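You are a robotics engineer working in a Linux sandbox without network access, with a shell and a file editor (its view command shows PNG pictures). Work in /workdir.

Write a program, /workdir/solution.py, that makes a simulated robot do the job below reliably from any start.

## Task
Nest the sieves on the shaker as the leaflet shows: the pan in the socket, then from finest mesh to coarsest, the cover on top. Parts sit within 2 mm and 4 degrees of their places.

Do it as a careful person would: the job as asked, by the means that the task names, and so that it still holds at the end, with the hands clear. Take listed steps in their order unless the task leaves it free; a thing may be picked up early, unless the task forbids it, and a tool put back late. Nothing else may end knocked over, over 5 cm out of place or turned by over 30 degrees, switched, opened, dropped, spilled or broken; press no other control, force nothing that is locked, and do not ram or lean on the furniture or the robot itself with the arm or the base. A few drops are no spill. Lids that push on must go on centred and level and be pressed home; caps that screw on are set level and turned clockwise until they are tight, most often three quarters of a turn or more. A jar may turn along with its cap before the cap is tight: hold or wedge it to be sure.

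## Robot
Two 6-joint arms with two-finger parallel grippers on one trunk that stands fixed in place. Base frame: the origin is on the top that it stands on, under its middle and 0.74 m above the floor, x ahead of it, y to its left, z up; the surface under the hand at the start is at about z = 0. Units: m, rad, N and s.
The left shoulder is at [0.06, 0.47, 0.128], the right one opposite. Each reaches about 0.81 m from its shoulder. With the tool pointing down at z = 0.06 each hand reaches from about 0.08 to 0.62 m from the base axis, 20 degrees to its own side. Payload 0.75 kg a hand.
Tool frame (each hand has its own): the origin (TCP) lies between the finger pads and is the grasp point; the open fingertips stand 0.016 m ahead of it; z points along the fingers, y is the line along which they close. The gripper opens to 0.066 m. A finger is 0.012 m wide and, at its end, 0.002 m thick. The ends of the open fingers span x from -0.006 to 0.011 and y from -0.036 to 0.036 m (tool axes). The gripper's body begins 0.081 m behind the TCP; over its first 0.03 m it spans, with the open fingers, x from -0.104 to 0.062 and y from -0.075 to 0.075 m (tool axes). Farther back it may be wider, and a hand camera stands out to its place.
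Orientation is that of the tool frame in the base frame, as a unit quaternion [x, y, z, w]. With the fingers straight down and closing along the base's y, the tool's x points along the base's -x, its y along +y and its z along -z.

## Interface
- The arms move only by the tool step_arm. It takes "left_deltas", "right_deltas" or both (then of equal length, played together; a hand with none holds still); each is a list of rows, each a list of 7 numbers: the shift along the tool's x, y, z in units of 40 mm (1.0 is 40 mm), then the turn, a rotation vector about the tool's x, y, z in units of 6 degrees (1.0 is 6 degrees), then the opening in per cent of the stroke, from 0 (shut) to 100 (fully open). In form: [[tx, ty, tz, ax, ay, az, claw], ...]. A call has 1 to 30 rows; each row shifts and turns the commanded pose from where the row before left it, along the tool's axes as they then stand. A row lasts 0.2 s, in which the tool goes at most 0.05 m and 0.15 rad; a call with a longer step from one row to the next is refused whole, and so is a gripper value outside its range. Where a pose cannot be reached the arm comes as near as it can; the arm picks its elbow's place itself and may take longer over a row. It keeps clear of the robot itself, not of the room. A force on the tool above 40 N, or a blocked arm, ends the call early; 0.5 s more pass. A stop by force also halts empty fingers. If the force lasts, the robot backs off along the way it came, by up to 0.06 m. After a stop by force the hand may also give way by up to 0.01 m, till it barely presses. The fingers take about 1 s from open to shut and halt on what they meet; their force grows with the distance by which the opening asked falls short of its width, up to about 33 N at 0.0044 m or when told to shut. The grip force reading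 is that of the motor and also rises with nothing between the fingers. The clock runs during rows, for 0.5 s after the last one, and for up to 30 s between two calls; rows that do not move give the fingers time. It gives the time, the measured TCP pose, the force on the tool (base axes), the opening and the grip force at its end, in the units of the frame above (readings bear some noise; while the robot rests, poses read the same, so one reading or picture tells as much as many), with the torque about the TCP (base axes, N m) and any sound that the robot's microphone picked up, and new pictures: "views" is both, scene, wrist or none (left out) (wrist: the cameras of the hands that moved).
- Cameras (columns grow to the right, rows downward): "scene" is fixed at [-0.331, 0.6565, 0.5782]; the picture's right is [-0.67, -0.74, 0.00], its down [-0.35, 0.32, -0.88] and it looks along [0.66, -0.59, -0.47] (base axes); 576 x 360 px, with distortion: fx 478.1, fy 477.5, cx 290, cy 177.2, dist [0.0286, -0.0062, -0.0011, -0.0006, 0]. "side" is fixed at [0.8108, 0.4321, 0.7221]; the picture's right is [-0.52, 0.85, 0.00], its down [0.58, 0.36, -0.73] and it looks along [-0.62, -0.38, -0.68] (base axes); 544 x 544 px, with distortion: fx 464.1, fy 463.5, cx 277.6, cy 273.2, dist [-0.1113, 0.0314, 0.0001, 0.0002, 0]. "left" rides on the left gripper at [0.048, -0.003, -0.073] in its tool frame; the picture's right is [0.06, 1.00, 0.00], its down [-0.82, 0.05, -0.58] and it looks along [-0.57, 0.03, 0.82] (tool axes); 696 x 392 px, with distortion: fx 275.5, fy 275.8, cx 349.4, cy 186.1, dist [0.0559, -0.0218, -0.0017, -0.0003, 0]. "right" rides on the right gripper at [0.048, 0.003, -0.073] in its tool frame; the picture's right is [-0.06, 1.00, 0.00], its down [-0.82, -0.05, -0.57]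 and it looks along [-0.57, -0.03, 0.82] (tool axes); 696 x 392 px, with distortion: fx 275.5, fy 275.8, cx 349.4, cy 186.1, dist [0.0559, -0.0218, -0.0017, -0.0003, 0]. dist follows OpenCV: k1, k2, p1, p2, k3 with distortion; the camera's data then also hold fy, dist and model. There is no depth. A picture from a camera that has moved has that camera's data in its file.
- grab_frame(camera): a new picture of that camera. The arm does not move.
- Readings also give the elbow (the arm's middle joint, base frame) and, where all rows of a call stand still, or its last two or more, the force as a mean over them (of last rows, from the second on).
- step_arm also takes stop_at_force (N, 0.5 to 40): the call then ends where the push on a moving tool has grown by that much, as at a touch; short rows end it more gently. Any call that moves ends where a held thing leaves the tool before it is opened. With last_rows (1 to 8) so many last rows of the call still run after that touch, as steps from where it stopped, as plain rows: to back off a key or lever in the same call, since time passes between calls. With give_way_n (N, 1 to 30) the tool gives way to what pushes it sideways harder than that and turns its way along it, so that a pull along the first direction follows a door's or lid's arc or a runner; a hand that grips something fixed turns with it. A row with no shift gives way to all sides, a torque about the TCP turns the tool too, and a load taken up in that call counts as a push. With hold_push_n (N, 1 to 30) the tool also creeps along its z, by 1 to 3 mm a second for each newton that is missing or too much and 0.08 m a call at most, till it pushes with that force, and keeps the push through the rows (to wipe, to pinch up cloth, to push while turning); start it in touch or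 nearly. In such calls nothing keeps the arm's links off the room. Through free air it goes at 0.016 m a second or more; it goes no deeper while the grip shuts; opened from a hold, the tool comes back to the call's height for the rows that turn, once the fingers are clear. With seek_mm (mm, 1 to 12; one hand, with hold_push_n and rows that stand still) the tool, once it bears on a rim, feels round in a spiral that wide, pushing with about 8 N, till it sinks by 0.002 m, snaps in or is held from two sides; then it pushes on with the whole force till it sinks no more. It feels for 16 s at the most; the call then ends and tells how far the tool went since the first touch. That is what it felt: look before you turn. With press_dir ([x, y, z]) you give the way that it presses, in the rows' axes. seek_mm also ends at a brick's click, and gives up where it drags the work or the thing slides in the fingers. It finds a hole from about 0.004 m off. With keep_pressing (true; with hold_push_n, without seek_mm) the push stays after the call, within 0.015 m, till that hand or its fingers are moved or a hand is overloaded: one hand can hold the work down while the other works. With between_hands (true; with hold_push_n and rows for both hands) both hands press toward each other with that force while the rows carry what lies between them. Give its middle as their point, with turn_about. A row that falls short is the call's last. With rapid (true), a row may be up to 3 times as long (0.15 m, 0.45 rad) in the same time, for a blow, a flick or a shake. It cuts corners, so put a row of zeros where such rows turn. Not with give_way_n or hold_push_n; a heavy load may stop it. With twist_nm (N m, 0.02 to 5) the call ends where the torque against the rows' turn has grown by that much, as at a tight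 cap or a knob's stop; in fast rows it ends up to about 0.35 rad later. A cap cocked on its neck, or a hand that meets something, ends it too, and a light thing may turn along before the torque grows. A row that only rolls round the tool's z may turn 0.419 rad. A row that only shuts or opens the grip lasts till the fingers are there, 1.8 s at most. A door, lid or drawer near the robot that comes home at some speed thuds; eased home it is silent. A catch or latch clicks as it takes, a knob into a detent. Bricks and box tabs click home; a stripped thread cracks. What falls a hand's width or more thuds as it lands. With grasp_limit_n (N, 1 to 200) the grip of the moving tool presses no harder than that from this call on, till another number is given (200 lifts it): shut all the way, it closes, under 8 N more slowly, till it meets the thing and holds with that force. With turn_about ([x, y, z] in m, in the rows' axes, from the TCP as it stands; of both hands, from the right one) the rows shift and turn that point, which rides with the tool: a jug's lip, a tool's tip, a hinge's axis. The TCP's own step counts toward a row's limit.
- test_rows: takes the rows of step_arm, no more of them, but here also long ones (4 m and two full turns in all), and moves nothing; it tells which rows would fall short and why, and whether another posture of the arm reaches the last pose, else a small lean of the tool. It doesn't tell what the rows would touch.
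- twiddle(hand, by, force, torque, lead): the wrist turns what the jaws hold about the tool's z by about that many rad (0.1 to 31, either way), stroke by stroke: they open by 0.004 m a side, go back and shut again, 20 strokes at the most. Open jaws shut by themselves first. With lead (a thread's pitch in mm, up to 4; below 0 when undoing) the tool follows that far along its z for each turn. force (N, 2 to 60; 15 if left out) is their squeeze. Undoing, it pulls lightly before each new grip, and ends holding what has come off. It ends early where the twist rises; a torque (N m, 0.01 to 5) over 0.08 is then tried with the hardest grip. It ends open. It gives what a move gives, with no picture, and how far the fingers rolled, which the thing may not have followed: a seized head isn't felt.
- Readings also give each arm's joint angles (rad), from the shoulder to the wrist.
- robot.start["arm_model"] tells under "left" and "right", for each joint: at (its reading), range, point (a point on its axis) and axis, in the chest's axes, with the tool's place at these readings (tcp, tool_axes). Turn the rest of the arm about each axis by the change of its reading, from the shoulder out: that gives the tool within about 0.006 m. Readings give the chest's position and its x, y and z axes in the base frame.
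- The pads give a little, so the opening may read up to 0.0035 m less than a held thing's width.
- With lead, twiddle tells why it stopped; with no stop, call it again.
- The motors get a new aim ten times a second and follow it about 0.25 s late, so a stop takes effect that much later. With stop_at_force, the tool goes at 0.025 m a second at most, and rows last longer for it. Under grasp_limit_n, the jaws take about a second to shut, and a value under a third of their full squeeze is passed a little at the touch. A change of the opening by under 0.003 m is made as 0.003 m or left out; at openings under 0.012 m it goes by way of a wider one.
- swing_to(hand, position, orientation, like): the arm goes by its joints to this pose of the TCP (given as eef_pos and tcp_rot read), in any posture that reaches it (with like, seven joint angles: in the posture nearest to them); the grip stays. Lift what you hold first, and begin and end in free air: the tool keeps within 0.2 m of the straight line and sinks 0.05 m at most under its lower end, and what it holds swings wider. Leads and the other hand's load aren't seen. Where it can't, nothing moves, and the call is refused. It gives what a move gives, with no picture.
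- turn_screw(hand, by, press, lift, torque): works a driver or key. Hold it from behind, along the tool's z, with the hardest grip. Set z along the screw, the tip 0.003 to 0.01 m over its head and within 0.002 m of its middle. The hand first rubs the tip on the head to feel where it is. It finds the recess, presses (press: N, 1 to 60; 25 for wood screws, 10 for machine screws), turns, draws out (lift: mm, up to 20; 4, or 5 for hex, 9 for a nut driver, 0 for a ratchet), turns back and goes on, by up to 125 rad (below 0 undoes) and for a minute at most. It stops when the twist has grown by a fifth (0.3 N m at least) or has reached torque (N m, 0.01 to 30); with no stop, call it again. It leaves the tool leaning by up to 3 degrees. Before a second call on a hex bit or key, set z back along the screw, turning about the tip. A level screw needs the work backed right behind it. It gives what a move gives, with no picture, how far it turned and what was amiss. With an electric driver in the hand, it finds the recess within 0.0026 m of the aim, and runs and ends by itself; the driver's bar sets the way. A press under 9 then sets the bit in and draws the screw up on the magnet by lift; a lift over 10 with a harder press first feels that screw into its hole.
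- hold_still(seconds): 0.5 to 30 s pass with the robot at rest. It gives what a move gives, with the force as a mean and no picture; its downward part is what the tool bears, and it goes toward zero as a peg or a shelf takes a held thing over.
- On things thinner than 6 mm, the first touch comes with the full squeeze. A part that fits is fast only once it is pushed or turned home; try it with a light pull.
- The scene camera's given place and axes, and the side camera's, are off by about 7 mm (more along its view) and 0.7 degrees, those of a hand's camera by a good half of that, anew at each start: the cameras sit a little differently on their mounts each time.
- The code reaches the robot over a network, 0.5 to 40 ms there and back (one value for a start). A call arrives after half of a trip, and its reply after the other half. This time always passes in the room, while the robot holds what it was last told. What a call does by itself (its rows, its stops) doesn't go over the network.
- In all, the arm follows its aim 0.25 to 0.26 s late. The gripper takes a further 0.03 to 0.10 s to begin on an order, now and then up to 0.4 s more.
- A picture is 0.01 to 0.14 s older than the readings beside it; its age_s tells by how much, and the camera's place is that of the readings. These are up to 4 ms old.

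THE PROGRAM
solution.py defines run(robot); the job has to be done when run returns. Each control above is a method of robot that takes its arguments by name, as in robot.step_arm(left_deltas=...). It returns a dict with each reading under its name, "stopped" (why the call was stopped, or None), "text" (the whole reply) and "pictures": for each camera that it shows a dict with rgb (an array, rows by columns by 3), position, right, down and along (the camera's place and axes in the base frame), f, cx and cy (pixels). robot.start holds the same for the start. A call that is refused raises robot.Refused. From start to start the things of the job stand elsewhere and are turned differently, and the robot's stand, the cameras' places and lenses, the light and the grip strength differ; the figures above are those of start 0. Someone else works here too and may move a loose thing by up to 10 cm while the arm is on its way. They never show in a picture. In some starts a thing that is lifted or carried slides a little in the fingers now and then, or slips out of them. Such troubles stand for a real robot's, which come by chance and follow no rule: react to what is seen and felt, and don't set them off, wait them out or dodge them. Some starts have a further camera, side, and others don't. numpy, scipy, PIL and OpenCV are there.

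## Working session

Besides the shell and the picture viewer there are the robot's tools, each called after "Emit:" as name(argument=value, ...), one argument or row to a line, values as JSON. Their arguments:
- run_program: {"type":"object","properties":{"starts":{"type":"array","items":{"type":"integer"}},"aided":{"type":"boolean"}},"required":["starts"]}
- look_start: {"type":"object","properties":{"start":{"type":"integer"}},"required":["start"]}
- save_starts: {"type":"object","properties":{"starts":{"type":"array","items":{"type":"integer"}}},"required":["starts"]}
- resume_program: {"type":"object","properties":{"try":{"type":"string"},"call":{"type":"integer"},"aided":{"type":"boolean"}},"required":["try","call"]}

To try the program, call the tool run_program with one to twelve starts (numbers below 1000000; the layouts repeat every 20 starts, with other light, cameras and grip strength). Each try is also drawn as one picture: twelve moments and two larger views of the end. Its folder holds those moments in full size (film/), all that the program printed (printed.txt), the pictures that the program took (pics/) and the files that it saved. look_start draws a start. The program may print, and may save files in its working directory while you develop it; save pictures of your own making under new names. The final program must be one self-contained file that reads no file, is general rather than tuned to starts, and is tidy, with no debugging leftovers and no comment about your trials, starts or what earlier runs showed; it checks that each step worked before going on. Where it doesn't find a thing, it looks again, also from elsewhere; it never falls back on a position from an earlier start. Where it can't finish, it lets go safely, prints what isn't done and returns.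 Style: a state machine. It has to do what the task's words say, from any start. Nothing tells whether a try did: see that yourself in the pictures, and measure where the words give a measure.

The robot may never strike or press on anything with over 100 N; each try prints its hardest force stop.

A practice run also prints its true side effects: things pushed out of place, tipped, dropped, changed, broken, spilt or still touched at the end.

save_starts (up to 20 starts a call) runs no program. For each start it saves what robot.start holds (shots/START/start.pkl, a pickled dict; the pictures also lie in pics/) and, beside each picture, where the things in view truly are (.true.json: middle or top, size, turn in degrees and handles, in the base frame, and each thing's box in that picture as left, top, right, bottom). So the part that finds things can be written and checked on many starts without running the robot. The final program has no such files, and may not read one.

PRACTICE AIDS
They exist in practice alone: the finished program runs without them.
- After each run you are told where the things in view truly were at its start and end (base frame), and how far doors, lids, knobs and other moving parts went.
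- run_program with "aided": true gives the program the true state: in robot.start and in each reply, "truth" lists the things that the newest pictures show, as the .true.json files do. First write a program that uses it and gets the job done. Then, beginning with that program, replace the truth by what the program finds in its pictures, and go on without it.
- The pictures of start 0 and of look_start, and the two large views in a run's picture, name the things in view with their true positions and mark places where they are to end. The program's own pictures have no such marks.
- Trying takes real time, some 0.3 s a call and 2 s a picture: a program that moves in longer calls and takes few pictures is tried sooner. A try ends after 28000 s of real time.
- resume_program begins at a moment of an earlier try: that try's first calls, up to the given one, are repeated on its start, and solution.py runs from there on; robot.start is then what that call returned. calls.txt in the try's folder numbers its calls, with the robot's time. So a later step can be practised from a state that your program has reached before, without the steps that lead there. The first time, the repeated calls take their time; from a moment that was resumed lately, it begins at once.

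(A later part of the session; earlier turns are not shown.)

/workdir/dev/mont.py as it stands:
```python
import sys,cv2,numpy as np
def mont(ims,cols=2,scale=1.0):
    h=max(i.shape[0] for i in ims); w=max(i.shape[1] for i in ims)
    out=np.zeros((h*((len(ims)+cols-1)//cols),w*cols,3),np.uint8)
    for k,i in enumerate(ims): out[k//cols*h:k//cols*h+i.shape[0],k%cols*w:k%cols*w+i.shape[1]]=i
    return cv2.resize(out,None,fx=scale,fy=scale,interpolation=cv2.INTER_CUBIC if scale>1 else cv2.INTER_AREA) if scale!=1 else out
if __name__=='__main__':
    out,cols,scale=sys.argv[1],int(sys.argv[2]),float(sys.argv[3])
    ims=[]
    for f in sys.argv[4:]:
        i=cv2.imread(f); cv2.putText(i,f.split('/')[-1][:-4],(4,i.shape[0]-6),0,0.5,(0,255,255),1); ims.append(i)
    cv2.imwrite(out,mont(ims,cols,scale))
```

```bash
cd /workdir && cat src/p3_find.py src/p4_arm.py
```

```text
# ---------------------------------------------------------------- finding things

WORK_AREA = (-0.02, 0.60), (-0.60, 0.52)

# Each sieve's hue: the angle of (log red/green, log blue/green), in degrees.
HUES = {"purple": 75, "blue": 114, "green": -142, "yellow": -80, "orange": -29, "red": 1}


def round_spots(view, height, radii, count):
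    """The places at a height where the picture shows most of a ring between two radii (mm)."""
    cell = 1.5 * MM
    xs, ys = (np.arange(low, high, cell) for low, high in WORK_AREA)
    grid = np.stack(np.broadcast_arrays(xs[None], ys[:, None], height), -1)
    pixels = view.project(grid)
    shown = view.shows(grid, pixels) & (norm(grid - view.eye) < 0.55)
    edges = edge_field(sample(cv2.GaussianBlur(view.image, (0, 0), 0.6), pixels), 1.0) * shown[..., None]
    span = np.arange(-radii[1] - 3, radii[1] + 3.1, cell / MM)
    dx, dy = np.meshgrid(span - span.mean(), span - span.mean())
    reach = np.maximum(np.hypot(dx, dy), 1)
    band = np.clip(np.minimum(reach - radii[0], radii[1] - reach) / 3 + 0.5, 0, 1)
    band /= band.sum() * reach ** 2
    score = sum(cv2.filter2D(edges[..., i], -1, kernel)
                for i, kernel in enumerate((band * (dx * dx - dy * dy), band * 2 * dx * dy)))
    peaks = (score == cv2.dilate(score, np.ones((19, 19)))) & (score > 0.1)
    return grid[peaks][np.argsort(-score[peaks])[:count]]


def tints(view, pose):
    """The median colours of a part's rim, of its inner wall and of the floor inside it."""
    frame, eye = local_frames(pose.top, pose.axis, view.eye)
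    angle = np.linspace(0, 2 * np.pi, 40, endpoint=False)
    ring = np.stack([np.cos(angle), np.sin(angle), 0 * angle], -1)
    colours = []
    for circles in (((27.8, 0),), ((26, -5), (26, -10), (26, -15), (29.5, -3), (29.5, -20)),
                    ((10, -21.5), (15, -21.5), (19, -21.5))):
        local = np.vstack([radius * ring + height * UP for radius, height in circles])
        points = pose.top + MM * local @ frame
        pixels = view.project(points)
        use = view.shows(points, pixels) & ~hidden(SIEVE.solids, local, eye)
        colours.append(np.median(sample(view.image, pixels)[use], 0) if use.sum() > 3 else np.full(3, np.nan))
    return colours


def identify(view, pose):
    """Which sieve, or the pan, a fitted ring is; its floor is grey and gives the white balance."""
    rim, wall, floor = (colour + 1 for colour in tints(view, pose))
    if np.isnan(rim + wall + floor).any() or np.ptp(np.log(floor)) > 0.2:
        return None
    red, green, blue = np.log(wall / floor)
    if np.hypot(red - green, blue - green) > 0.18:
        hue = np.arctan2(blue - green, red - green) / DEG
        gaps = {name: abs((hue - known + 180) % 360 - 180) for name, known in HUES.items()}
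        name = min(gaps, key=gaps.get)
        return name if gaps[name] < 25 else None
    if wall.mean() < 0.5 * floor.mean() and rim.mean() < 0.85 * floor.mean():
        return "black"
    return "pan" if rim.mean() > 1.03 * floor.mean() else None


def is_cover(view, pose):
    """Whether a fitted disc is light grey with a darker knob."""
    frame, _ = local_frames(pose.top, pose.axis, view.eye)
    spots = np.array([[0, 20, 0], [0, -20, 0], [20, 0, 0], [14, 14, 0], [14, -14, 0], [0, 0, 17]])
    colours = sample(view.image, view.project(pose.top + MM * spots @ frame)) + 1
    disc = np.median(colours[:5], 0)
    return np.ptp(np.log(disc)) < 0.2 and colours[5].mean() < 0.95 * disc.mean()


def bears_out(view, name, fit, match=0.55, shown=0.55):
    """Whether a fit is good enough, seen from above, and has the colours of the named part."""
    if fit.match < match or fit.shown < shown or unit(view.eye - fit.pose.top) @ fit.pose.axis < 0.15:
        return False
    return is_cover(view, fit.pose) if name == "cover" else identify(view, fit.pose) == name


def find_parts(view, wanted, away_from):
    """The best fit for each wanted part that stands in view, other than near some places."""
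    found = {}
    for spot in round_spots(view, 0.036, (21, 33), 12):
        if any(norm((spot - place)[:2]) < 0.075 for place in away_from):
            continue
        guess = Guess(Pose(spot, UP), 8 * MM, 12 * MM, 13 * DEG)
        fit = locate(view, SIEVE, guess, 1)
        name = identify(view, fit.pose)
        fits = {}
        if name in wanted and name != "pan" and fit.match > 0.45:
            fits[name] = locate(view, SIEVE, replace(guess, pose=fit.pose))
        if name in (None, "pan", "black") and fit.match > 0.3:
            if "pan" in wanted:
                fits["pan"] = locate(view, PAN, guess)
            if "cover" in wanted:
                fits["cover"] = locate(view, COVER, replace(guess, pose=guess.pose.raised(-0.018), tilt=8 * DEG))
        for name, fit in fits.items():
            fair = fit.pose.axis[2] > np.cos(35 * DEG) and abs(fit.pose.top[2] - 0.033) < 0.03
            if fair and bears_out(view, name, fit, 0.68 if name == "cover" else 0.55):
                found[name] = max(fit, found.get(name, fit), key=lambda one: one.worth)
    return found


def find_socket(view):
    guesses = [Guess(Pose(spot, UP), 8 * MM, 10 * MM, 3 * DEG) for spot in round_spots(view, 0.082, (28, 38), 4)]
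    fits = [locate(view, SOCKET, guess) for guess in guesses]
    return max((fit for fit in fits if fit.match > 0.42 and fit.shown > 0.6), key=lambda fit: fit.worth, default=None)


# ---------------------------------------------------------------- the arms

class Chain:
    """An arm's kinematics: waist, shoulder, elbow and a three-joint wrist."""

    def __init__(self, start, name):
        model, real = start["arm_model"][name], [0, 1, 3, 4, 5, 6]
        chest, chest_axes = np.array(start["chest position"]), np.array(start["chest axes"])
        self.points = np.array(model["point"])[real] @ chest_axes + chest
        self.axes = unit(np.array(model["axis"])[real] @ chest_axes)
        self.tcp = np.array(model["tcp"]) @ chest_axes + chest
        self.tool = Rotation.from_matrix((np.array(model["tool_axes"]) @ chest_axes).T).as_matrix()
        self.limits = np.array(model["range"])[real].T
        self.tcp, self.tool, self.points, self.axes = self.links(-np.array(model["at"])[real])
        self.shoulder = self.points[1]
        self.signs = np.sign(self.axes.sum(1))
        upper, lower = self.points[2] - self.shoulder, self.points[4] - self.points[2]
        self.lengths = norm(upper), norm(lower)
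        self.crooks = np.arctan2(upper[0], upper[2]), np.arctan2(lower[0], lower[2])
        self.wrist = self.tool.T @ (self.points[4] - self.tcp)

    def links(self, joints):
        """The tool's place and axes, and each joint's point and axis."""
        rotation, shift, points, axes = np.eye(3), np.zeros(3), [], []
        for angle, point, axis in zip(joints, self.points, self.axes):
            points.append(rotation @ point + shift)
            axes.append(rotation @ axis)
            rotation = rotation @ turn(axis * angle)
            shift = points[-1] - rotation @ point
        return rotation @ self.tcp + shift, rotation @ self.tool, np.array(points), np.array(axes)

    def pose(self, joints):
        return self.links(joints)[:2]

    def solve(self, origin, axes):
        """The joints for a tool pose, elbow up; out of reach, the arm is stretched toward it."""
        x, y, z = origin + axes @ self.wrist - self.shoulder
        a, b = self.lengths
        bend = np.arccos(np.clip((x * x + y * y + z * z - a * a - b * b) / (2 * a * b), -1, 1))
        waist = np.arctan2(y, x)
        lift = np.arctan2(np.hypot(x, y), z) - np.arctan2(b * np.sin(bend), a + b * np.cos(bend)) - self.crooks[0]
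        elbow = bend + self.crooks[0] - self.crooks[1]
        rest = (turn(UP * waist) @ turn([0, lift + elbow, 0])).T @ axes @ self.tool.T
        return self.signs * [waist, lift, elbow, np.arctan2(rest[1, 2], rest[0, 2]),
                             np.arccos(np.clip(rest[2, 2], -1, 1)), np.arctan2(rest[2, 1], -rest[2, 0])]

    def ease(self, joints):
        """How far (rad) a posture is from joint limits, a stretched arm and a straight wrist."""
        x, y, _ = self.links(joints)[2][4] - self.shoulder
        bend = abs(joints[2]) - self.crooks[0] + self.crooks[1]
        return min((joints - self.limits[0]).min(), (self.limits[1] - joints).min(), bend - 0.2,
                   abs(joints[4]) - 0.15, 2.0 - abs(joints[3]), 1.9 - abs(joints[0]), 5 * (np.hypot(x, y) - 0.09))

    def heading(self, point):
        return np.arctan2(point[1] - self.shoulder[1], point[0] - self.shoulder[0])


class Interrupted(Exception):
    """A move ended early."""


class Arm:
    """One arm. Its poses are in the true base frame, as far as the joints' offsets are known."""

    def __init__(self, robot, name):
        self.robot, self.name, self.chain = robot, name, Chain(robot.start, name)
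        self.side = 1 if name == "left" else -1
        self.offsets = np.zeros(6)
        self.claw = 100.0
        self.note(robot.start)
        self.aim = self.chain.pose(self.read)
        camera = View(robot.start["pictures"][name])
        self.mount = self.aim[1].T @ (camera.eye - self.aim[0]), camera.axes @ self.aim[1]
        self.shift = np.zeros(3)

    def note(self, reply):
        self.read = self.chain.solve(np.array(reply[self.name + "_eef_pos"]),
                                     Rotation.from_quat(reply[self.name + "_tcp_rot"]).as_matrix())
        self.opening = reply[self.name + "_opening"]

    @property
    def joints(self):
        return self.read + self.offsets

    @property
    def pose(self):
        return self.chain.pose(self.joints)

    def shoot(self):
        """A picture of the hand's camera, and the joints as they read for it."""
        picture = self.robot.grab_frame(camera=self.name)["pictures"][self.name]
        axes = np.array([picture[k] for k in ("right", "down", "along")]).T @ self.mount[1]
        self.read = self.chain.solve(picture["position"] - axes @ self.mount[0], axes)
        return picture, self.read, self.opening

    def view(self, shot=None):
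        picture, read, opening = shot or self.shoot()
        origin, axes = self.chain.pose(read + self.offsets)
        view = View(picture)
        view.eye, view.axes = origin + axes @ (self.mount[0] + self.shift), self.mount[1] @ axes.T
        view.arm, view.read, view.tool = self, read, (origin, axes)
        view.mask_fingers(origin, axes, opening)
        return view

    def play(self, aims):
        """Sends the commanded pose through a list of poses, as the motors reckon them."""
        rows = []
        for origin, axes in aims:
            start, start_axes = self.aim
            spin = rotvec(start_axes.T @ axes)
            count = int(max(norm(origin - start) / 0.045, norm(spin) / 0.13)) + 1
            for i in range(count):
                shift = (start_axes @ turn(spin * i / count)).T @ (origin - start) / count
                rows.append([*(shift / 0.04).tolist(), *(spin / count / (6 * DEG)).tolist(), self.claw])
            self.aim = origin, axes
        for first in range(0, len(rows), 30):
            reply = self.robot.step_arm(**{self.name + "_deltas": rows[first:first + 30]})
            self.note(reply)
            if reply["stopped"]:
                self.aim = self.chain.pose(self.read)
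                raise Interrupted(reply["stopped"])

    def travel(self, postures):
        """Goes through postures, each leg straight in the joints, eased at its ends."""
        aims, here = [], self.chain.solve(*self.aim)
        for posture in postures:
            leg = posture - self.offsets - here
            length = norm(self.chain.pose(here + leg)[0] - self.chain.pose(here)[0])
            share = np.linspace(0, 1, int(max(length / 0.025, norm(leg) / 0.1)) + 3)[1:]
            aims += [self.chain.pose(here + leg * s) for s in 0.5 * share + 0.25 * (1 - np.cos(np.pi * share))]
            here = here + leg
        self.play(aims)

    def nudge(self, shift, spin=np.zeros(3)):
        """Shifts the command, and turns it about the tool point."""
        count = int(max(norm(shift) / 0.008, norm(spin) / 0.03)) + 1
        origin, axes = self.aim
        self.play([(origin + shift * s, turn(spin * s) @ axes) for s in np.linspace(0, 1, count + 1)[1:]])

    def set_claw(self, opening):
        self.claw = float(100 * opening / FULL_OPENING)
        self.play([self.aim] * 2)


# ---------------------------------------------------------------- what has been seen

@dataclass
class Sighting:
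    name: str
    arm: Arm
    read: np.ndarray    # the joints as they read
    seen: Pose          # in the tool frame
    track: int          # the same for as long as the thing has not moved
    upright: bool

    @property
    def pose(self):
        return self.seen.out_of(*self.arm.chain.pose(self.read + self.arm.offsets))


class World:
    """Where things were last seen. Things seen twice, or standing level, calibrate the arms."""

    OFFSET_DOUBT = np.array([1.0, 0.7, 0.8, 2.0, 2.0, 3.0]) * DEG

    def __init__(self, arms):
        self.arms, self.sightings, self.latest = arms, [], {}

    def where(self, name):
        return self.latest[name].pose

    def forget(self, name):
        self.latest.pop(name, None)

    def record(self, name, view, pose, same_within):
        last = self.latest.get(name)
        unmoved = last is not None and norm(last.pose.top - pose.top) < same_within
        self.latest[name] = Sighting(name, view.arm, view.read, pose.into(*view.tool),
                                     last.track if unmoved else len(self.sightings), pose.axis[2] > np.cos(8 * DEG))
        self.sightings.append(self.latest[name])

    def calibrate(self):
        """Robust least squares for the joints' offsets, with each track's place as an unknown."""
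        tracks = sorted({s.track for s in self.sightings})
        size = 12 + 3 * len(tracks)
        rows, sides = [], []
        for s in self.sightings:
            origin, axes, points, hinges = s.arm.chain.links(s.read + s.arm.offsets)
            pose, ray = s.seen.out_of(origin, axes), axes @ (s.seen.top - s.arm.mount[0])
            column, place, distance = 6 * self.arms.index(s.arm), 12 + 3 * tracks.index(s.track), norm(ray)
            row = np.zeros((5, size))
            row[:3, column:column + 6] = np.cross(hinges, pose.top - points).T
            row[:3, place:place + 3] = -np.eye(3)
            row[3:, column:column + 6] = np.cross(hinges, pose.axis).T[:2]
            depth, weight = np.outer(ray, ray) / distance ** 2, np.zeros((5, 5))
            weight[:3, :3] = (np.eye(3) - depth) / (MM + 0.002 * distance) + depth / (MM + 0.04 * distance ** 2)
            weight[3:, 3:] = np.eye(2) * s.upright / ((0.6 + 3 * distance) * DEG)
            rows.append(weight @ row)
            sides.append(weight @ (row[:, column:column + 6] @ s.arm.offsets - np.r_[pose.top, pose.axis[:2]]))
        if not rows:
            return
        rows, sides = np.array(rows), np.array(sides)
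        prior = np.diag(np.r_[np.tile(self.OFFSET_DOUBT, 2) ** -2.0, np.full(size - 12, 1e-3)])
        trust = np.ones_like(sides)
        for _ in range(8):
            weighted = (rows * trust[..., None]).reshape(-1, size)
            solution = np.linalg.solve(weighted.T @ rows.reshape(-1, size) + prior, weighted.T @ sides.ravel())
            misfit = rows @ solution - sides
            trust = np.repeat(1 / (1 + np.stack([norm(misfit[:, :3]), norm(misfit[:, 3:])], 1) ** 2 / 4), (3, 2), 1)
        for i, arm in enumerate(self.arms):
            arm.offsets = solution[6 * i:6 * i + 6]
```

```bash
cd /workdir && cat src/p5_plan.py src/p6_job.py
```

```text
# ---------------------------------------------------------------- planning

@dataclass(frozen=True)
class Kind:
    """How a kind of part is held and seated (m)."""
    shape: Shape
    width: float    # between the fingers
    crest: float    # its highest point, over its upper face
    tips: float     # the fingertips in the grip, over its upper face
    rise: float     # its upper face when seated, over that of what it sits in
    dip: float      # how far it then reaches into that


PAN_KIND = Kind(PAN, 58 * MM, 0.0, -15.5 * MM, 19 * MM, 12 * MM)
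SIEVE_KIND = Kind(SIEVE, 58 * MM, 0.0, -19 * MM, 24 * MM, 7 * MM)
COVER_KIND = Kind(COVER, 18 * MM, 17 * MM, 3.5 * MM, 3 * MM, 7 * MM)

# From the bottom up: the pan, the 63, 90, 125, 180, 250, 355 and 500 micron sieves, the cover.
NEST = ("pan", "purple", "blue", "green", "yellow", "orange", "red", "black", "cover")
KINDS = {name: {"pan": PAN_KIND, "cover": COVER_KIND}.get(name, SIEVE_KIND) for name in NEST}

# Points on the outside of the open hand, in the tool frame.
HAND = MM * np.array(
    [(x, side * y, z) for side in (-1, 1)
     for xs, y, z in (((-3, 10), 36, 16), ((-5, 13), 39, 3), ((-7, 16), 43, -12), ((-10, 21), 48, -30),
                      ((-14, 28), 65, -55), ((-25, 10, 45), 75, -81), ((-25, 45), 75, -111), ((-104, -60, 62), 25, -81),
                      ((-104, 62), 25, -111), ((55,), 15, -65), ((-40, 40), 35, -150), ((-40, 40), 35, -200))
     for x in xs])


def clearance(points, posts):
    """The least distance from points to the table and to upright cylinders (x, y, radius, top)."""
    aside = norm(points[:, None, :2] - posts[:, :2]) - posts[:, 2]
    above = points[:, None, 2] - posts[:, 3]
    outside = np.hypot(np.maximum(aside, 0), np.maximum(above, 0))
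    return min((outside + np.minimum(np.maximum(aside, above), 0)).min(), points[:, 2].min() + 0.006)


def hand_clearance(arm, joints, posts, load=np.zeros((0, 3))):
    origin, axes, points, _ = arm.chain.links(joints)
    forearm = np.linspace(points[2], points[4], 5) - 0.045 * UP
    return clearance(np.vstack([origin + np.vstack([HAND, load]) @ axes.T, forearm]), posts)


def grip_for(kind, lean):
    """Where a part belongs in the tool frame when the tool leans so far from the part's axis."""
    axis = np.array([-np.sin(lean), 0, -np.cos(lean)])
    pad, tip = np.array([3, 0, 6]) * MM, np.array([9, 0, 16]) * MM
    return Pose(pad + ((tip - pad) @ axis - kind.tips) * axis, axis)


def tool_for(grip, goal, heading):
    """The tool pose that puts a part, held with this grip, at a goal."""
    axes = pointing(heading, np.arctan2(-grip.axis[0], -grip.axis[2]))
    axes = turn(swing(axes @ grip.axis, UP)) @ axes
    axes = turn(swing(UP, goal.axis)) @ axes
    return goal.top - axes @ grip.top, axes


def hover_for(origin, axes, axis):
    """The pose before a grasp from which the camera sees the whole part."""
    return origin + 0.028 * axis - 0.025 * axes[:, 2], axes


@dataclass(frozen=True)
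class Grasp:
    cost: float
    arm: Arm
    heading: float
    grip: Pose


def plan_grasp(arm, kind, pose, seat, posts):
    """The best heading and lean with which an arm can both take a part and bring it to its seat."""
    chain, options = arm.chain, []
    for lean in np.arange(15, 56, 5) * DEG:
        grip = grip_for(kind, lean)
        far = chain.ease(chain.solve(*tool_for(grip, seat.raised(0.04), chain.heading(seat.top))))
        if far < 0:
            continue
        for swerve in np.arange(-120, 121, 10) * DEG:
            heading = chain.heading(pose.top) + swerve
            origin, axes = tool_for(grip, pose, heading)
            postures = [chain.solve(*tool) for tool in ((origin, axes), hover_for(origin, axes, pose.axis))]
            ease = min(chain.ease(joints) for joints in postures)
            if ease < 0:
                continue
            room = min(hand_clearance(arm, joints, posts) for joints in postures)
            cost = (((lean - 25 * DEG) / (20 * DEG)) ** 2 + (swerve / (60 * DEG)) ** 2
                    + (max(0.3 - far, 0) / 0.15) ** 2 + (max(0.3 - ease, 0) / 0.15) ** 2
                    + (max(0.018 - room, 0) / 0.006) ** 2 + 30 * max(axes[0, 2] * -1 - 0.1, 0) ** 2)
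            options.append(Grasp(cost, arm, heading, grip))
    return min(options, key=lambda option: option.cost, default=None)


def plan_look(arm, point, distance, posts):
    """A posture whose camera looks down on a point, as steeply as the arm can."""
    chain, options = arm.chain, []
    for lean in np.arange(-10, 46, 5) * DEG:
        for swerve in np.arange(-90, 91, 30) * DEG:
            axes = pointing(chain.heading(point) + swerve, lean)
            joints = chain.solve(point - axes @ (arm.mount[0] + distance * unit(np.array([-0.38, 0, 1]))), axes)
            ease = chain.ease(joints)
            if ease > 0:
                room = hand_clearance(arm, joints, posts)
                options.append((lean + 0.5 * abs(swerve) + 2 * max(0.2 - ease, 0) + 100 * max(0.03 - room, 0), joints))
    return min(options, key=lambda option: option[0])[1] if options else None


def plan_route(arm, goal, posts, load):
    """Postures that lead to a goal, by way of higher or nearer ones where things are in the way."""
    chain = arm.chain

    def detours(joints):
        origin, axes = chain.pose(joints)
        inward = unit((chain.shoulder - origin) * [1, 1, 0])
        vias = [chain.solve(origin + up * UP + back * inward, axes)
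                for up, back in ((0.05, 0), (0.12, 0), (0.03, 0.08), (0.1, 0.12), (0.22, 0.05))]
        return [[]] + [[via] for via in vias if chain.ease(via) > -0.05]

    legs = {}

    def cost(route):
        for a, b in zip(route, route[1:]):
            if (id(a), id(b)) not in legs:
                length = norm(chain.pose(a)[0] - chain.pose(b)[0]) + 0.1 * norm(a - b)
                steps = np.linspace(a, b, int(length / 0.02) + 3)[1:-1]
                rooms = np.array([hand_clearance(arm, joints, posts, load) for joints in steps])
                legs[id(a), id(b)] = 0.05 + length + 300 * (np.maximum(0.035 - rooms, 0) ** 2).sum()
        return sum(legs[id(a), id(b)] for a, b in zip(route, route[1:]))

    here = arm.joints
    if cost([here, goal]) < 0.07 + norm(chain.pose(here)[0] - chain.pose(goal)[0]) + 0.1 * norm(here - goal):
        return [goal]
    firsts, lasts = detours(here), detours(goal)
    return min(([here] + first + last + [goal] for first in firsts for last in lasts), key=cost)[1:]


# ---------------------------------------------------------------- the job

class Job:
    """A state machine: each state is a method that returns the next one."""

    TRIES = 8

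    def __init__(self, robot):
        self.robot = robot
        self.arms = [Arm(robot, "left"), Arm(robot, "right")]
        self.world = World(self.arms)
        self.level = 0          # how many parts are nested
        self.tries = 0          # spent on the next part
        self.arm = None         # the arm that is at work
        self.grasp = None
        self.held = None        # the held part's pose in the tool frame

    def run(self):
        state = self.survey
        while state:
            try:
                state = state()
            except Interrupted as reason:
                print("A move ended early:", reason)
                state = self.recover

    # ---- what the states share

    @property
    def name(self):
        return NEST[self.level]

    @property
    def kind(self):
        return KINDS[self.name]

    @property
    def base(self):
        """The name of what the next part goes into."""
        return NEST[self.level - 1] if self.level else "socket"

    def seat(self):
        return Pose(self.world.where(self.base).top + self.kind.rise * UP, UP)

    def posts(self, without=None):
        """What the hands must keep clear of, as upright cylinders."""
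        posts = [(0, 0, 0.05, 1.0)] + [(*arm.chain.shoulder[:2], 0.11, 0.03) for arm in self.arms]
        for name in self.world.latest:
            x, y, z = self.world.where(name).top
            if name == "socket":
                posts += [(x, y, 0.104, z - 0.018), (x, y, 0.056, z - 0.011), (x, y, 0.037, z)]
            elif name != without:
                slope = norm(self.world.where(name).axis[:2])
                posts.append((x, y, 0.03 + 0.012 * slope, z + KINDS[name].crest + 0.029 * slope))
        return np.array(posts)

    def move(self, goal):
        load = np.zeros((0, 3))
        if self.held:
            frame, _ = local_frames(self.held.top, self.held.axis, self.arm.mount[0])
            ring = [(29 * np.cos(a), 29 * np.sin(a), h) for a in np.arange(8) * np.pi / 4 for h in (0, -31)]
            load = self.held.top + MM * np.array(ring) @ frame
        self.arm.travel(plan_route(self.arm, goal, self.posts(), load))

    def park(self):
        side = self.arm.side
        self.move(self.arm.chain.solve(np.array([0.25, 0.38 * side, 0.25]), pointing(-20 * DEG * side, 0)))

    def take_over(self, arm):
        if self.arm not in (None, arm):
            self.park()
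        self.arm = arm

    def scan(self, view):
        """Notes the loose parts that a view shows, and the socket while it is empty."""
        socket = find_socket(view) if "socket" not in self.world.latest else None
        if socket:
            self.world.record("socket", view, socket.pose, 0.035)
        shaker = [self.world.where("socket").top] if "socket" in self.world.latest else []
        found = find_parts(view, NEST[self.level:], shaker)
        for name, fit in found.items():
            self.world.record(name, view, fit.pose, 0.03)
        return found

    def measure(self, view, name, guess, match=0.5, shown=0.45):
        """Fits a part near a guess and notes it; None if the view does not bear it out."""
        fit = locate(view, KINDS[name].shape if name in KINDS else SOCKET, guess)
        good = bears_out(view, name, fit, match, shown) if name in KINDS else fit.match > 0.42 and fit.shown > shown
        if good:
            self.world.record(name, view, fit.pose, 0.02)
        return fit.pose if good else None

    def measure_held(self, view, doubt):
        """Finds the held part in the fingers anew; False if it is not there."""
        if self.arm.opening < self.kind.width - 0.008:
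            return False
        for widen in (1, 3):
            guess = Guess(self.held.out_of(*view.tool), widen * doubt, widen * doubt, widen * doubt / 0.025)
            fit = locate(view, self.kind.shape, guess)
            if fit.match > 0.5:
                self.held = fit.pose.into(*view.tool)
                view.screens = [(((0, 30.5, -32 if self.name != "cover" else -10, 1.5),), fit.pose)]
                return True
        return False

    def close_in(self, goal, axis, slack, rounds=10):
        """Brings the tool point down an axis onto a goal, steering by the readings."""
        for _ in range(rounds):
            error = goal - self.arm.pose[0]
            drop = -error @ axis
            aside = error + drop * axis
            if -3 * MM < drop < MM and norm(aside) < slack:
                return True
            self.arm.nudge(aside - axis * (np.clip(drop, 0, 12 * MM) if drop > -3 * MM else drop - 6 * MM))
        return False

    def square_up(self, axes):
        spin = rotvec(axes @ self.arm.pose[1].T)
        if norm(spin) > 0.8 * DEG:
            self.arm.nudge(np.zeros(3), spin)

    # ---- the states

    def survey(self):
        """Looks over both boards, and calibrates each camera by its own fingers."""
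        views = []
        for arm, y in zip(self.arms, (0.2, -0.28)):
            self.arm, shots = arm, [(self.robot.start["pictures"][arm.name], arm.read, arm.opening)]
            for x, lean in ((0.2, -25), (0.32, -20)):
                self.move(arm.chain.solve(np.array([x, y, 0.27]), pointing(0, lean * DEG)))
                shots.append(arm.shoot())
            self.park()
            arm.shift = camera_shift([(picture, *arm.chain.pose(read)) for picture, read, _ in shots])
            views += [(arm, shot) for shot in shots[1:]]
        for arm, shot in views:
            self.scan(arm.view(shot))
            self.world.calibrate()
        return self.view_socket

    def view_socket(self):
        """Each hand takes a close look at the socket, which ties the two arms together."""
        for arm in self.arms:
            if "socket" not in self.world.latest:
                return self.search
            self.take_over(arm)
            top = self.world.where("socket").top
            self.move(plan_look(arm, top, 0.17, self.posts()))
            view = arm.view()
            if not self.measure(view, "socket", Guess(Pose(top, UP), 9 * MM, 6 * MM, 2 * DEG)):
                self.world.forget("socket")
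                self.scan(view)
            self.world.calibrate()
        return self.choose

    def search(self):
        """Looks from place after place for what is missing."""
        self.tries += 1
        if self.tries > self.TRIES:
            return self.finish
        missing = "socket" if "socket" not in self.world.latest else self.name
        places = [np.array([x, y, 0.03]) for x in (0.18, 0.3, 0.42) for y in (-0.42, -0.25, -0.1, 0.1, 0.28)]
        earlier = [s.pose.top for s in self.world.sightings if s.name == missing]
        origin = earlier[-1] if earlier else np.array([0.3, 0.0, 0.0])
        for place in sorted(places, key=lambda place: norm(place - origin)):
            arm = self.arms[int(place[1] < 0)]
            joints = plan_look(arm, place, 0.3, self.posts())
            if joints is not None:
                self.take_over(arm)
                self.move(joints)
                self.scan(arm.view())
                if missing in self.world.latest:
                    return self.view_socket if missing == "socket" else self.choose
        return self.finish

    def plan(self):
        pose, posts = self.world.where(self.name), self.posts(self.name)
        grasps = [plan_grasp(arm, self.kind, pose, self.seat(), posts) for arm in self.arms]
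        return min(filter(None, grasps), key=lambda grasp: grasp.cost, default=None)

    def choose(self):
        """Picks the arm for the next part and looks at the part from above."""
        if self.level == len(NEST) or self.tries >= self.TRIES:
            return self.finish
        if self.name not in self.world.latest or "socket" not in self.world.latest:
            return self.search
        self.tries += 1
        self.grasp = self.plan()
        if not self.grasp:
            return self.finish
        self.take_over(self.grasp.arm)
        joints = plan_look(self.arm, self.world.where(self.name).top, 0.2, self.posts())
        if joints is not None:
            self.move(joints)
            if self.name not in self.scan(self.arm.view()):
                self.world.forget(self.name)
                return self.search
            self.world.calibrate()
        self.grasp = self.plan()
        return self.reach if self.grasp and self.grasp.arm is self.arm else self.choose

    def reach(self):
        """Brings the open fingers round the part, looking again at each stage."""
        arm, grasp, pose = self.arm, self.grasp, self.world.where(self.name)
        origin, axes = tool_for(grasp.grip, pose, grasp.heading)
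        self.move(arm.chain.solve(*hover_for(origin, axes, pose.axis)))
        clear = self.kind.crest - self.kind.tips + 5 * MM
        for doubt, height in ((5 * MM, clear), (3 * MM, 0.0)):
            pose = self.measure(arm.view(), self.name, Guess(pose, doubt, doubt, 5 * DEG))
            if not pose:
                return self.withdraw
            origin, axes = tool_for(grasp.grip, pose, grasp.heading)
            if height:
                self.square_up(axes)
            if not self.close_in(origin + height * pose.axis, pose.axis, 1.2 * MM):
                return self.withdraw
        return self.grip

    def grip(self):
        """Shuts the fingers, lifts the part and checks that it came along."""
        arm, pose = self.arm, self.world.where(self.name)
        self.held = pose.into(*arm.pose)
        arm.set_claw(0.0)
        if abs(arm.opening - self.kind.width) > 0.005:
            return self.withdraw
        arm.nudge(0.03 * pose.axis + 0.025 * UP)
        if not self.measure_held(arm.view(), 3 * MM):
            return self.withdraw
        self.world.forget(self.name)
        return self.carry

    def carry(self):
        """Takes the part to the nest's side, from where the camera sees past it."""
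        arm, seat = self.arm, self.seat()
        heading = arm.chain.heading(seat.top)
        beside = turn(UP * heading) @ [-0.012, 0.068 * arm.side, self.kind.dip + 0.024]
        goal = Pose(seat.top + beside, UP)
        self.move(arm.chain.solve(*tool_for(self.held, goal, arm.chain.heading(goal.top))))
        view = arm.view()
        if not self.measure_held(view, 2 * MM):
            return self.lost
        if not self.measure(view, self.base, Guess(Pose(self.world.where(self.base).top, UP), 4 * MM, 3 * MM, 1.5 * DEG)):
            self.tries += 1
            return self.carry if self.tries < self.TRIES else self.finish
        self.world.calibrate()
        return self.align

    def align(self):
        """Centres the part just over its seat, by what shows of the rim below it."""
        arm, seat = self.arm, self.seat()
        heading = arm.chain.heading(seat.top)
        origin, axes = tool_for(self.held, seat, heading)
        arm.travel([arm.chain.solve(origin + (self.kind.dip + 0.024) * UP, axes)])
        arm.nudge(-8 * MM * UP)
        self.square_up(axes)
        self.close_in(seat.top + (self.kind.dip + 0.008) * UP - arm.pose[1] @ self.held.top, UP, 1.5 * MM)
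        view = arm.view()
        if not self.measure_held(view, MM):
            return self.lost
        below = Guess(Pose(self.world.where(self.base).top, UP), 1.5 * MM, 0.3 * MM, 0.3 * DEG)
        fit = locate(view, KINDS[self.base].shape if self.level else SOCKET, below)
        self.target = Pose((fit.pose if fit.match > 0.4 else below.pose).top + self.kind.rise * UP, UP)
        return self.lower

    def lower(self):
        """Lowers the part into its seat until it sinks no further."""
        arm, seat = self.arm, self.target
        self.close_in(seat.top + (self.kind.dip + 0.003) * UP - arm.pose[1] @ self.held.top, UP, 0.6 * MM)
        stalled = 0
        while stalled < 2:
            error = seat.top - self.held.out_of(*arm.pose).top
            if error[2] > MM:
                break
            before = arm.pose[0][2]
            arm.nudge(error * [1, 1, 0] * (error[2] < -self.kind.dip + 2 * MM) - 3 * MM * UP)
            stalled = stalled + 1 if before - arm.pose[0][2] < MM else 0
        view = arm.view()
        if not self.measure_held(view, MM):
            return self.lost
        if (self.held.out_of(*arm.pose).top - seat.top)[2] < 3 * MM:
            return self.release
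        self.tries += 1
        arm.nudge(0.04 * UP)
        return self.carry if self.tries < self.TRIES else self.finish

    def release(self):
        """Lets go, draws back and checks that the part sits level in its place."""
        arm, seat = self.arm, self.target
        arm.set_claw(FULL_OPENING)
        self.held = None
        arm.nudge(0.034 * UP - 0.035 * arm.pose[1][:, 2])
        pose = self.measure(arm.view(), self.name, Guess(seat, 3 * MM, 3 * MM, 3 * DEG))
        if not pose:
            return self.search
        error = pose.top - seat.top
        if error[2] > 3 * MM or norm(error[:2]) > 3.5 * MM or pose.axis[2] < np.cos(3.5 * DEG):
            return self.finish
        self.level, self.tries = self.level + 1, 0
        self.world.calibrate()
        return self.choose

    def withdraw(self):
        """Opens the fingers and rises, to look for the part again."""
        self.held = None
        self.arm.set_claw(FULL_OPENING)
        self.arm.nudge(0.05 * UP)
        return self.choose

    def lost(self):
        print("The", self.name, "has left the fingers.")
        self.world.forget(self.name)
        return self.withdraw

    def recover(self):
        self.tries += 1
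        if self.held and self.arm.opening > self.kind.width - 0.008:
            self.arm.nudge(0.03 * UP)
            return self.carry
        return self.lost if self.held else self.withdraw

    def finish(self):
        if self.arm:
            self.park()
        if self.level < len(NEST):
            print("Not nested:", ", ".join(NEST[self.level:]))


def run(robot):
    Job(robot).run()
```

```bash
cd /workdir && cat dev/hook.py dev/build.py dev/dbg.py
```

```text
# ======== development hooks
import pickle, time, traceback
np.set_printoptions(precision=1, suppress=True, linewidth=200)
LOG=dict(fits=[],moves=[],truth=[]); ST=dict(n=0,state='',truth={},job=None,quiet=0)
def _short(n): return n.split()[0] if 'test' in n else n.split()[-1]
_shoot=Arm.shoot
def shoot(s):
    g=s.robot.grab_frame
    class R:
        def grab_frame(_,camera):
            r=g(camera=camera); ST['n']+=1; r['pictures'][camera]['n']=ST['n']
            ST['truth']={_short(t['name']):t for t in r.get('truth') or []}; LOG['truth'].append(ST['truth']); return r
    rb=s.robot; s.robot=R()
    try: return _shoot(s)
    finally: s.robot=rb
Arm.shoot=shoot
_vi=View.__init__
def vi(s,picture,*a): _vi(s,picture,*a); s.n=picture.get('n',0); s.meta={k:v for k,v in picture.items() if k!='rgb'}
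View.__init__=vi
_mask=View.mask_fingers
def mask(s,*a): s.maskargs=a; _mask(s,*a)
View.mask_fingers=mask
_locate=locate
SH={id(v):k for k,v in list(globals().items()) if isinstance(v,Shape)}
def locate(view,shape,guess,*a,**k):
    f=_locate(view,shape,guess,*a,**k)
    if not ST['quiet']:
        P=lambda p:(p.top,p.axis); j=ST['job']
        LOG['fits'].append(dict(n=view.n,state=ST['state'],name=NEST[min(j.level,8)],shape=SH.get(id(shape)),meta=view.meta,eye=view.eye,axes=view.axes,mask=view.maskargs,screens=[(a,P(b)) for a,b in view.screens],guess=(P(guess.pose),guess.across,guess.along,guess.tilt),fit=P(f.pose),match=f.match,shown=f.shown,arm=view.arm.name))
        print('   fit#%d pic%d %s m%.2f s%.2f d'%(len(LOG['fits'])-1,view.n,SH.get(id(shape)),f.match,f.shown),(f.pose.top-guess.pose.top)/MM,'tilt',f.pose.axis[:2]/DEG,'tool',f.pose.into(*view.tool).top/MM)
    return f
def quiet(fn):
    def w(*a,**k):
        ST['quiet']+=1
        try: return fn(*a,**k)
        finally: ST['quiet']-=1
    return w
_scan=quiet(Job.scan)
def scan(s,view,*a):
    r=_scan(s,view,*a); print('   scan pic',view.n,{n:round(float(f.match),2) for n,f in r.items()},'socket' in s.world.latest)
    LOG.setdefault('scans',[]).append(dict(n=view.n,meta=view.meta,eye=view.eye,axes=view.axes,mask=view.maskargs,level=s.level,arm=view.arm.name)); return r
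Job.scan=scan
_nudge=Arm.nudge
def nudge(s,shift,*a,**k):
    p=s.pose[0]; _nudge(s,shift,*a,**k); j=ST['job']; h=turn(UP*s.chain.heading(p)).T; ex=''
    if j.held and ST['state'] in('lower',): ex='err %s'%(h@(j.held.out_of(*s.pose).top-j.target.top)/MM)
    print('     nudge',h@shift/MM,(a[0]/DEG if a else ''),'got',h@(s.pose[0]-p)/MM,'lag',((s.chain.solve(*s.aim)-s.read)*1000).round(),ex)
    LOG['moves'].append((ST['state'],s.name,s.chain.solve(*s.aim),s.read))
Arm.nudge=nudge
def tr(n):
    t=ST['truth'].get(n); return (np.round(np.array(t['centre'])*1000).astype(int).tolist(),t['tilt']) if t else None
def wrap(name):
    fn=getattr(Job,name)
    def w(s):
        ST['state']=name; ST['job']=s; t0=time.process_time()
        print('>',name,NEST[min(s.level,8)],s.arm and s.arm.name,'try',s.tries)
        r=fn(s)
        if name in('choose',) and s.grasp: print('   grasp cost %.1f lean %.0f swerve %.0f'%(s.grasp.cost,np.arctan2(-s.grasp.grip.axis[0],-s.grasp.grip.axis[2])/DEG,(s.grasp.heading-s.grasp.arm.chain.heading(s.world.sightings[-1].pose.top))/DEG),'offsets',s.arm.offsets/DEG)
        if name in('align','lower','release') and ST['truth']:
            l=s.level-(name=='release' and r==s.choose); print('   truth',NEST[l],tr(NEST[l]),'on',tr(NEST[l-1] if l else 'shaker'))
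        if name=='grip': print('   opening',s.arm.opening)
        return r
    w.__name__=name; setattr(Job,name,w)
for _n in STATES: wrap(_n)
def run(robot):
    j=Job(robot)
    try: j.run()
    except Exception: traceback.print_exc(file=__import__('sys').stdout)
    finally:
        pickle.dump(LOG,open('log.pkl','wb')); print('END level',j.level,'pics',ST['n'],'cpu',round(time.process_time()))
        print('\n'*30)
import glob,sys,re
s=''.join(open(f).read() for f in sorted(glob.glob('/workdir/src/p[0-9]*.py')))
s=re.sub(r'\n{4,}','\n\n\n',s)
if 'debug' in sys.argv:
    st=re.findall(r'\n    def (\w+)\(self\):',s[s.index('# ---- the states'):])
    s+='\nSTATES=%r\n'%[x for x in st if x!='plan']+open('/workdir/dev/hook.py').read()
open('/workdir/solution.py','w').write(s); compile(s,'s','exec'); print(len(s.splitlines()),'lines')
import pickle,sys,time,glob
sys.path.insert(0,'/workdir/dev')
from mont import mont
for f in sorted(glob.glob('/workdir/src/p[1-9]*.py')): exec(compile(open(f).read(),f,'exec'))
np.set_printoptions(precision=2,suppress=True,linewidth=200)
def draw(view,shape,pose,size=400,text='',half=None,im=None):
    pts,pix,nor,w,sh,_=view.trace(shape,pose.top[None],pose.axis[None],48)
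    c=view.project(pose.top-pose.axis*0.008); half=half or view.scale(pose.top)*(48 if shape is not SOCKET else 65)
    k=size/2/half; M=np.array([[k,0,size/2-k*c[0]],[0,k,size/2-k*c[1]]])
    if im is None: im=cv2.warpAffine((255*(view.image[...,::-1].clip(0,255)/255)**0.75).astype(np.uint8),M,(size,size),flags=cv2.INTER_CUBIC)
    for p,a,b in zip(pix[0],w[0],sh[0]):
        if a>0 and b:
            q=M@[*p,1]; cv2.circle(im,(int(q[0]*8),int(q[1]*8)),8,(255,0,255),-1,cv2.LINE_AA,3)
    cv2.putText(im,text,(3,size-6),0,0.45,(0,255,255),1)
    return im
def short(n): return n.split()[0] if 'test' in n else n.split()[-1]
def truthmap(T): return {short(t['name']):t for t in T or []}
def shape_of(n): return {'pan':PAN,'cover':COVER,'shaker':SOCKET}.get(n,SIEVE)
def true_top(n,t): return np.array(t['centre'])+UP*{'shaker':0.042,'cover':-0.0035}.get(n,0.0155)
def tool(l,h): return np.array(l[h+'_eef_pos']),Rotation.from_quat(l[h+'_tcp_rot']).as_matrix()
def load(d):
    L=pickle.load(open(d+'/log.pkl','rb')); sh={}
    for h in('left','right'):
        sh[h]=camera_shift([(l['pictures'][h],*tool(l,h)) for l in L if l['tag']=='start' or (l['tag']=='survey' and l['hand']==h)])
    out=[]
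    for l in L[1:]:
        h=l['hand']; p,R=tool(l,h); v=View(l['pictures'][h],R@sh[h]); v.mask_fingers(p,R,l[h+'_opening']); out.append((l,v))
    return out,sh
```

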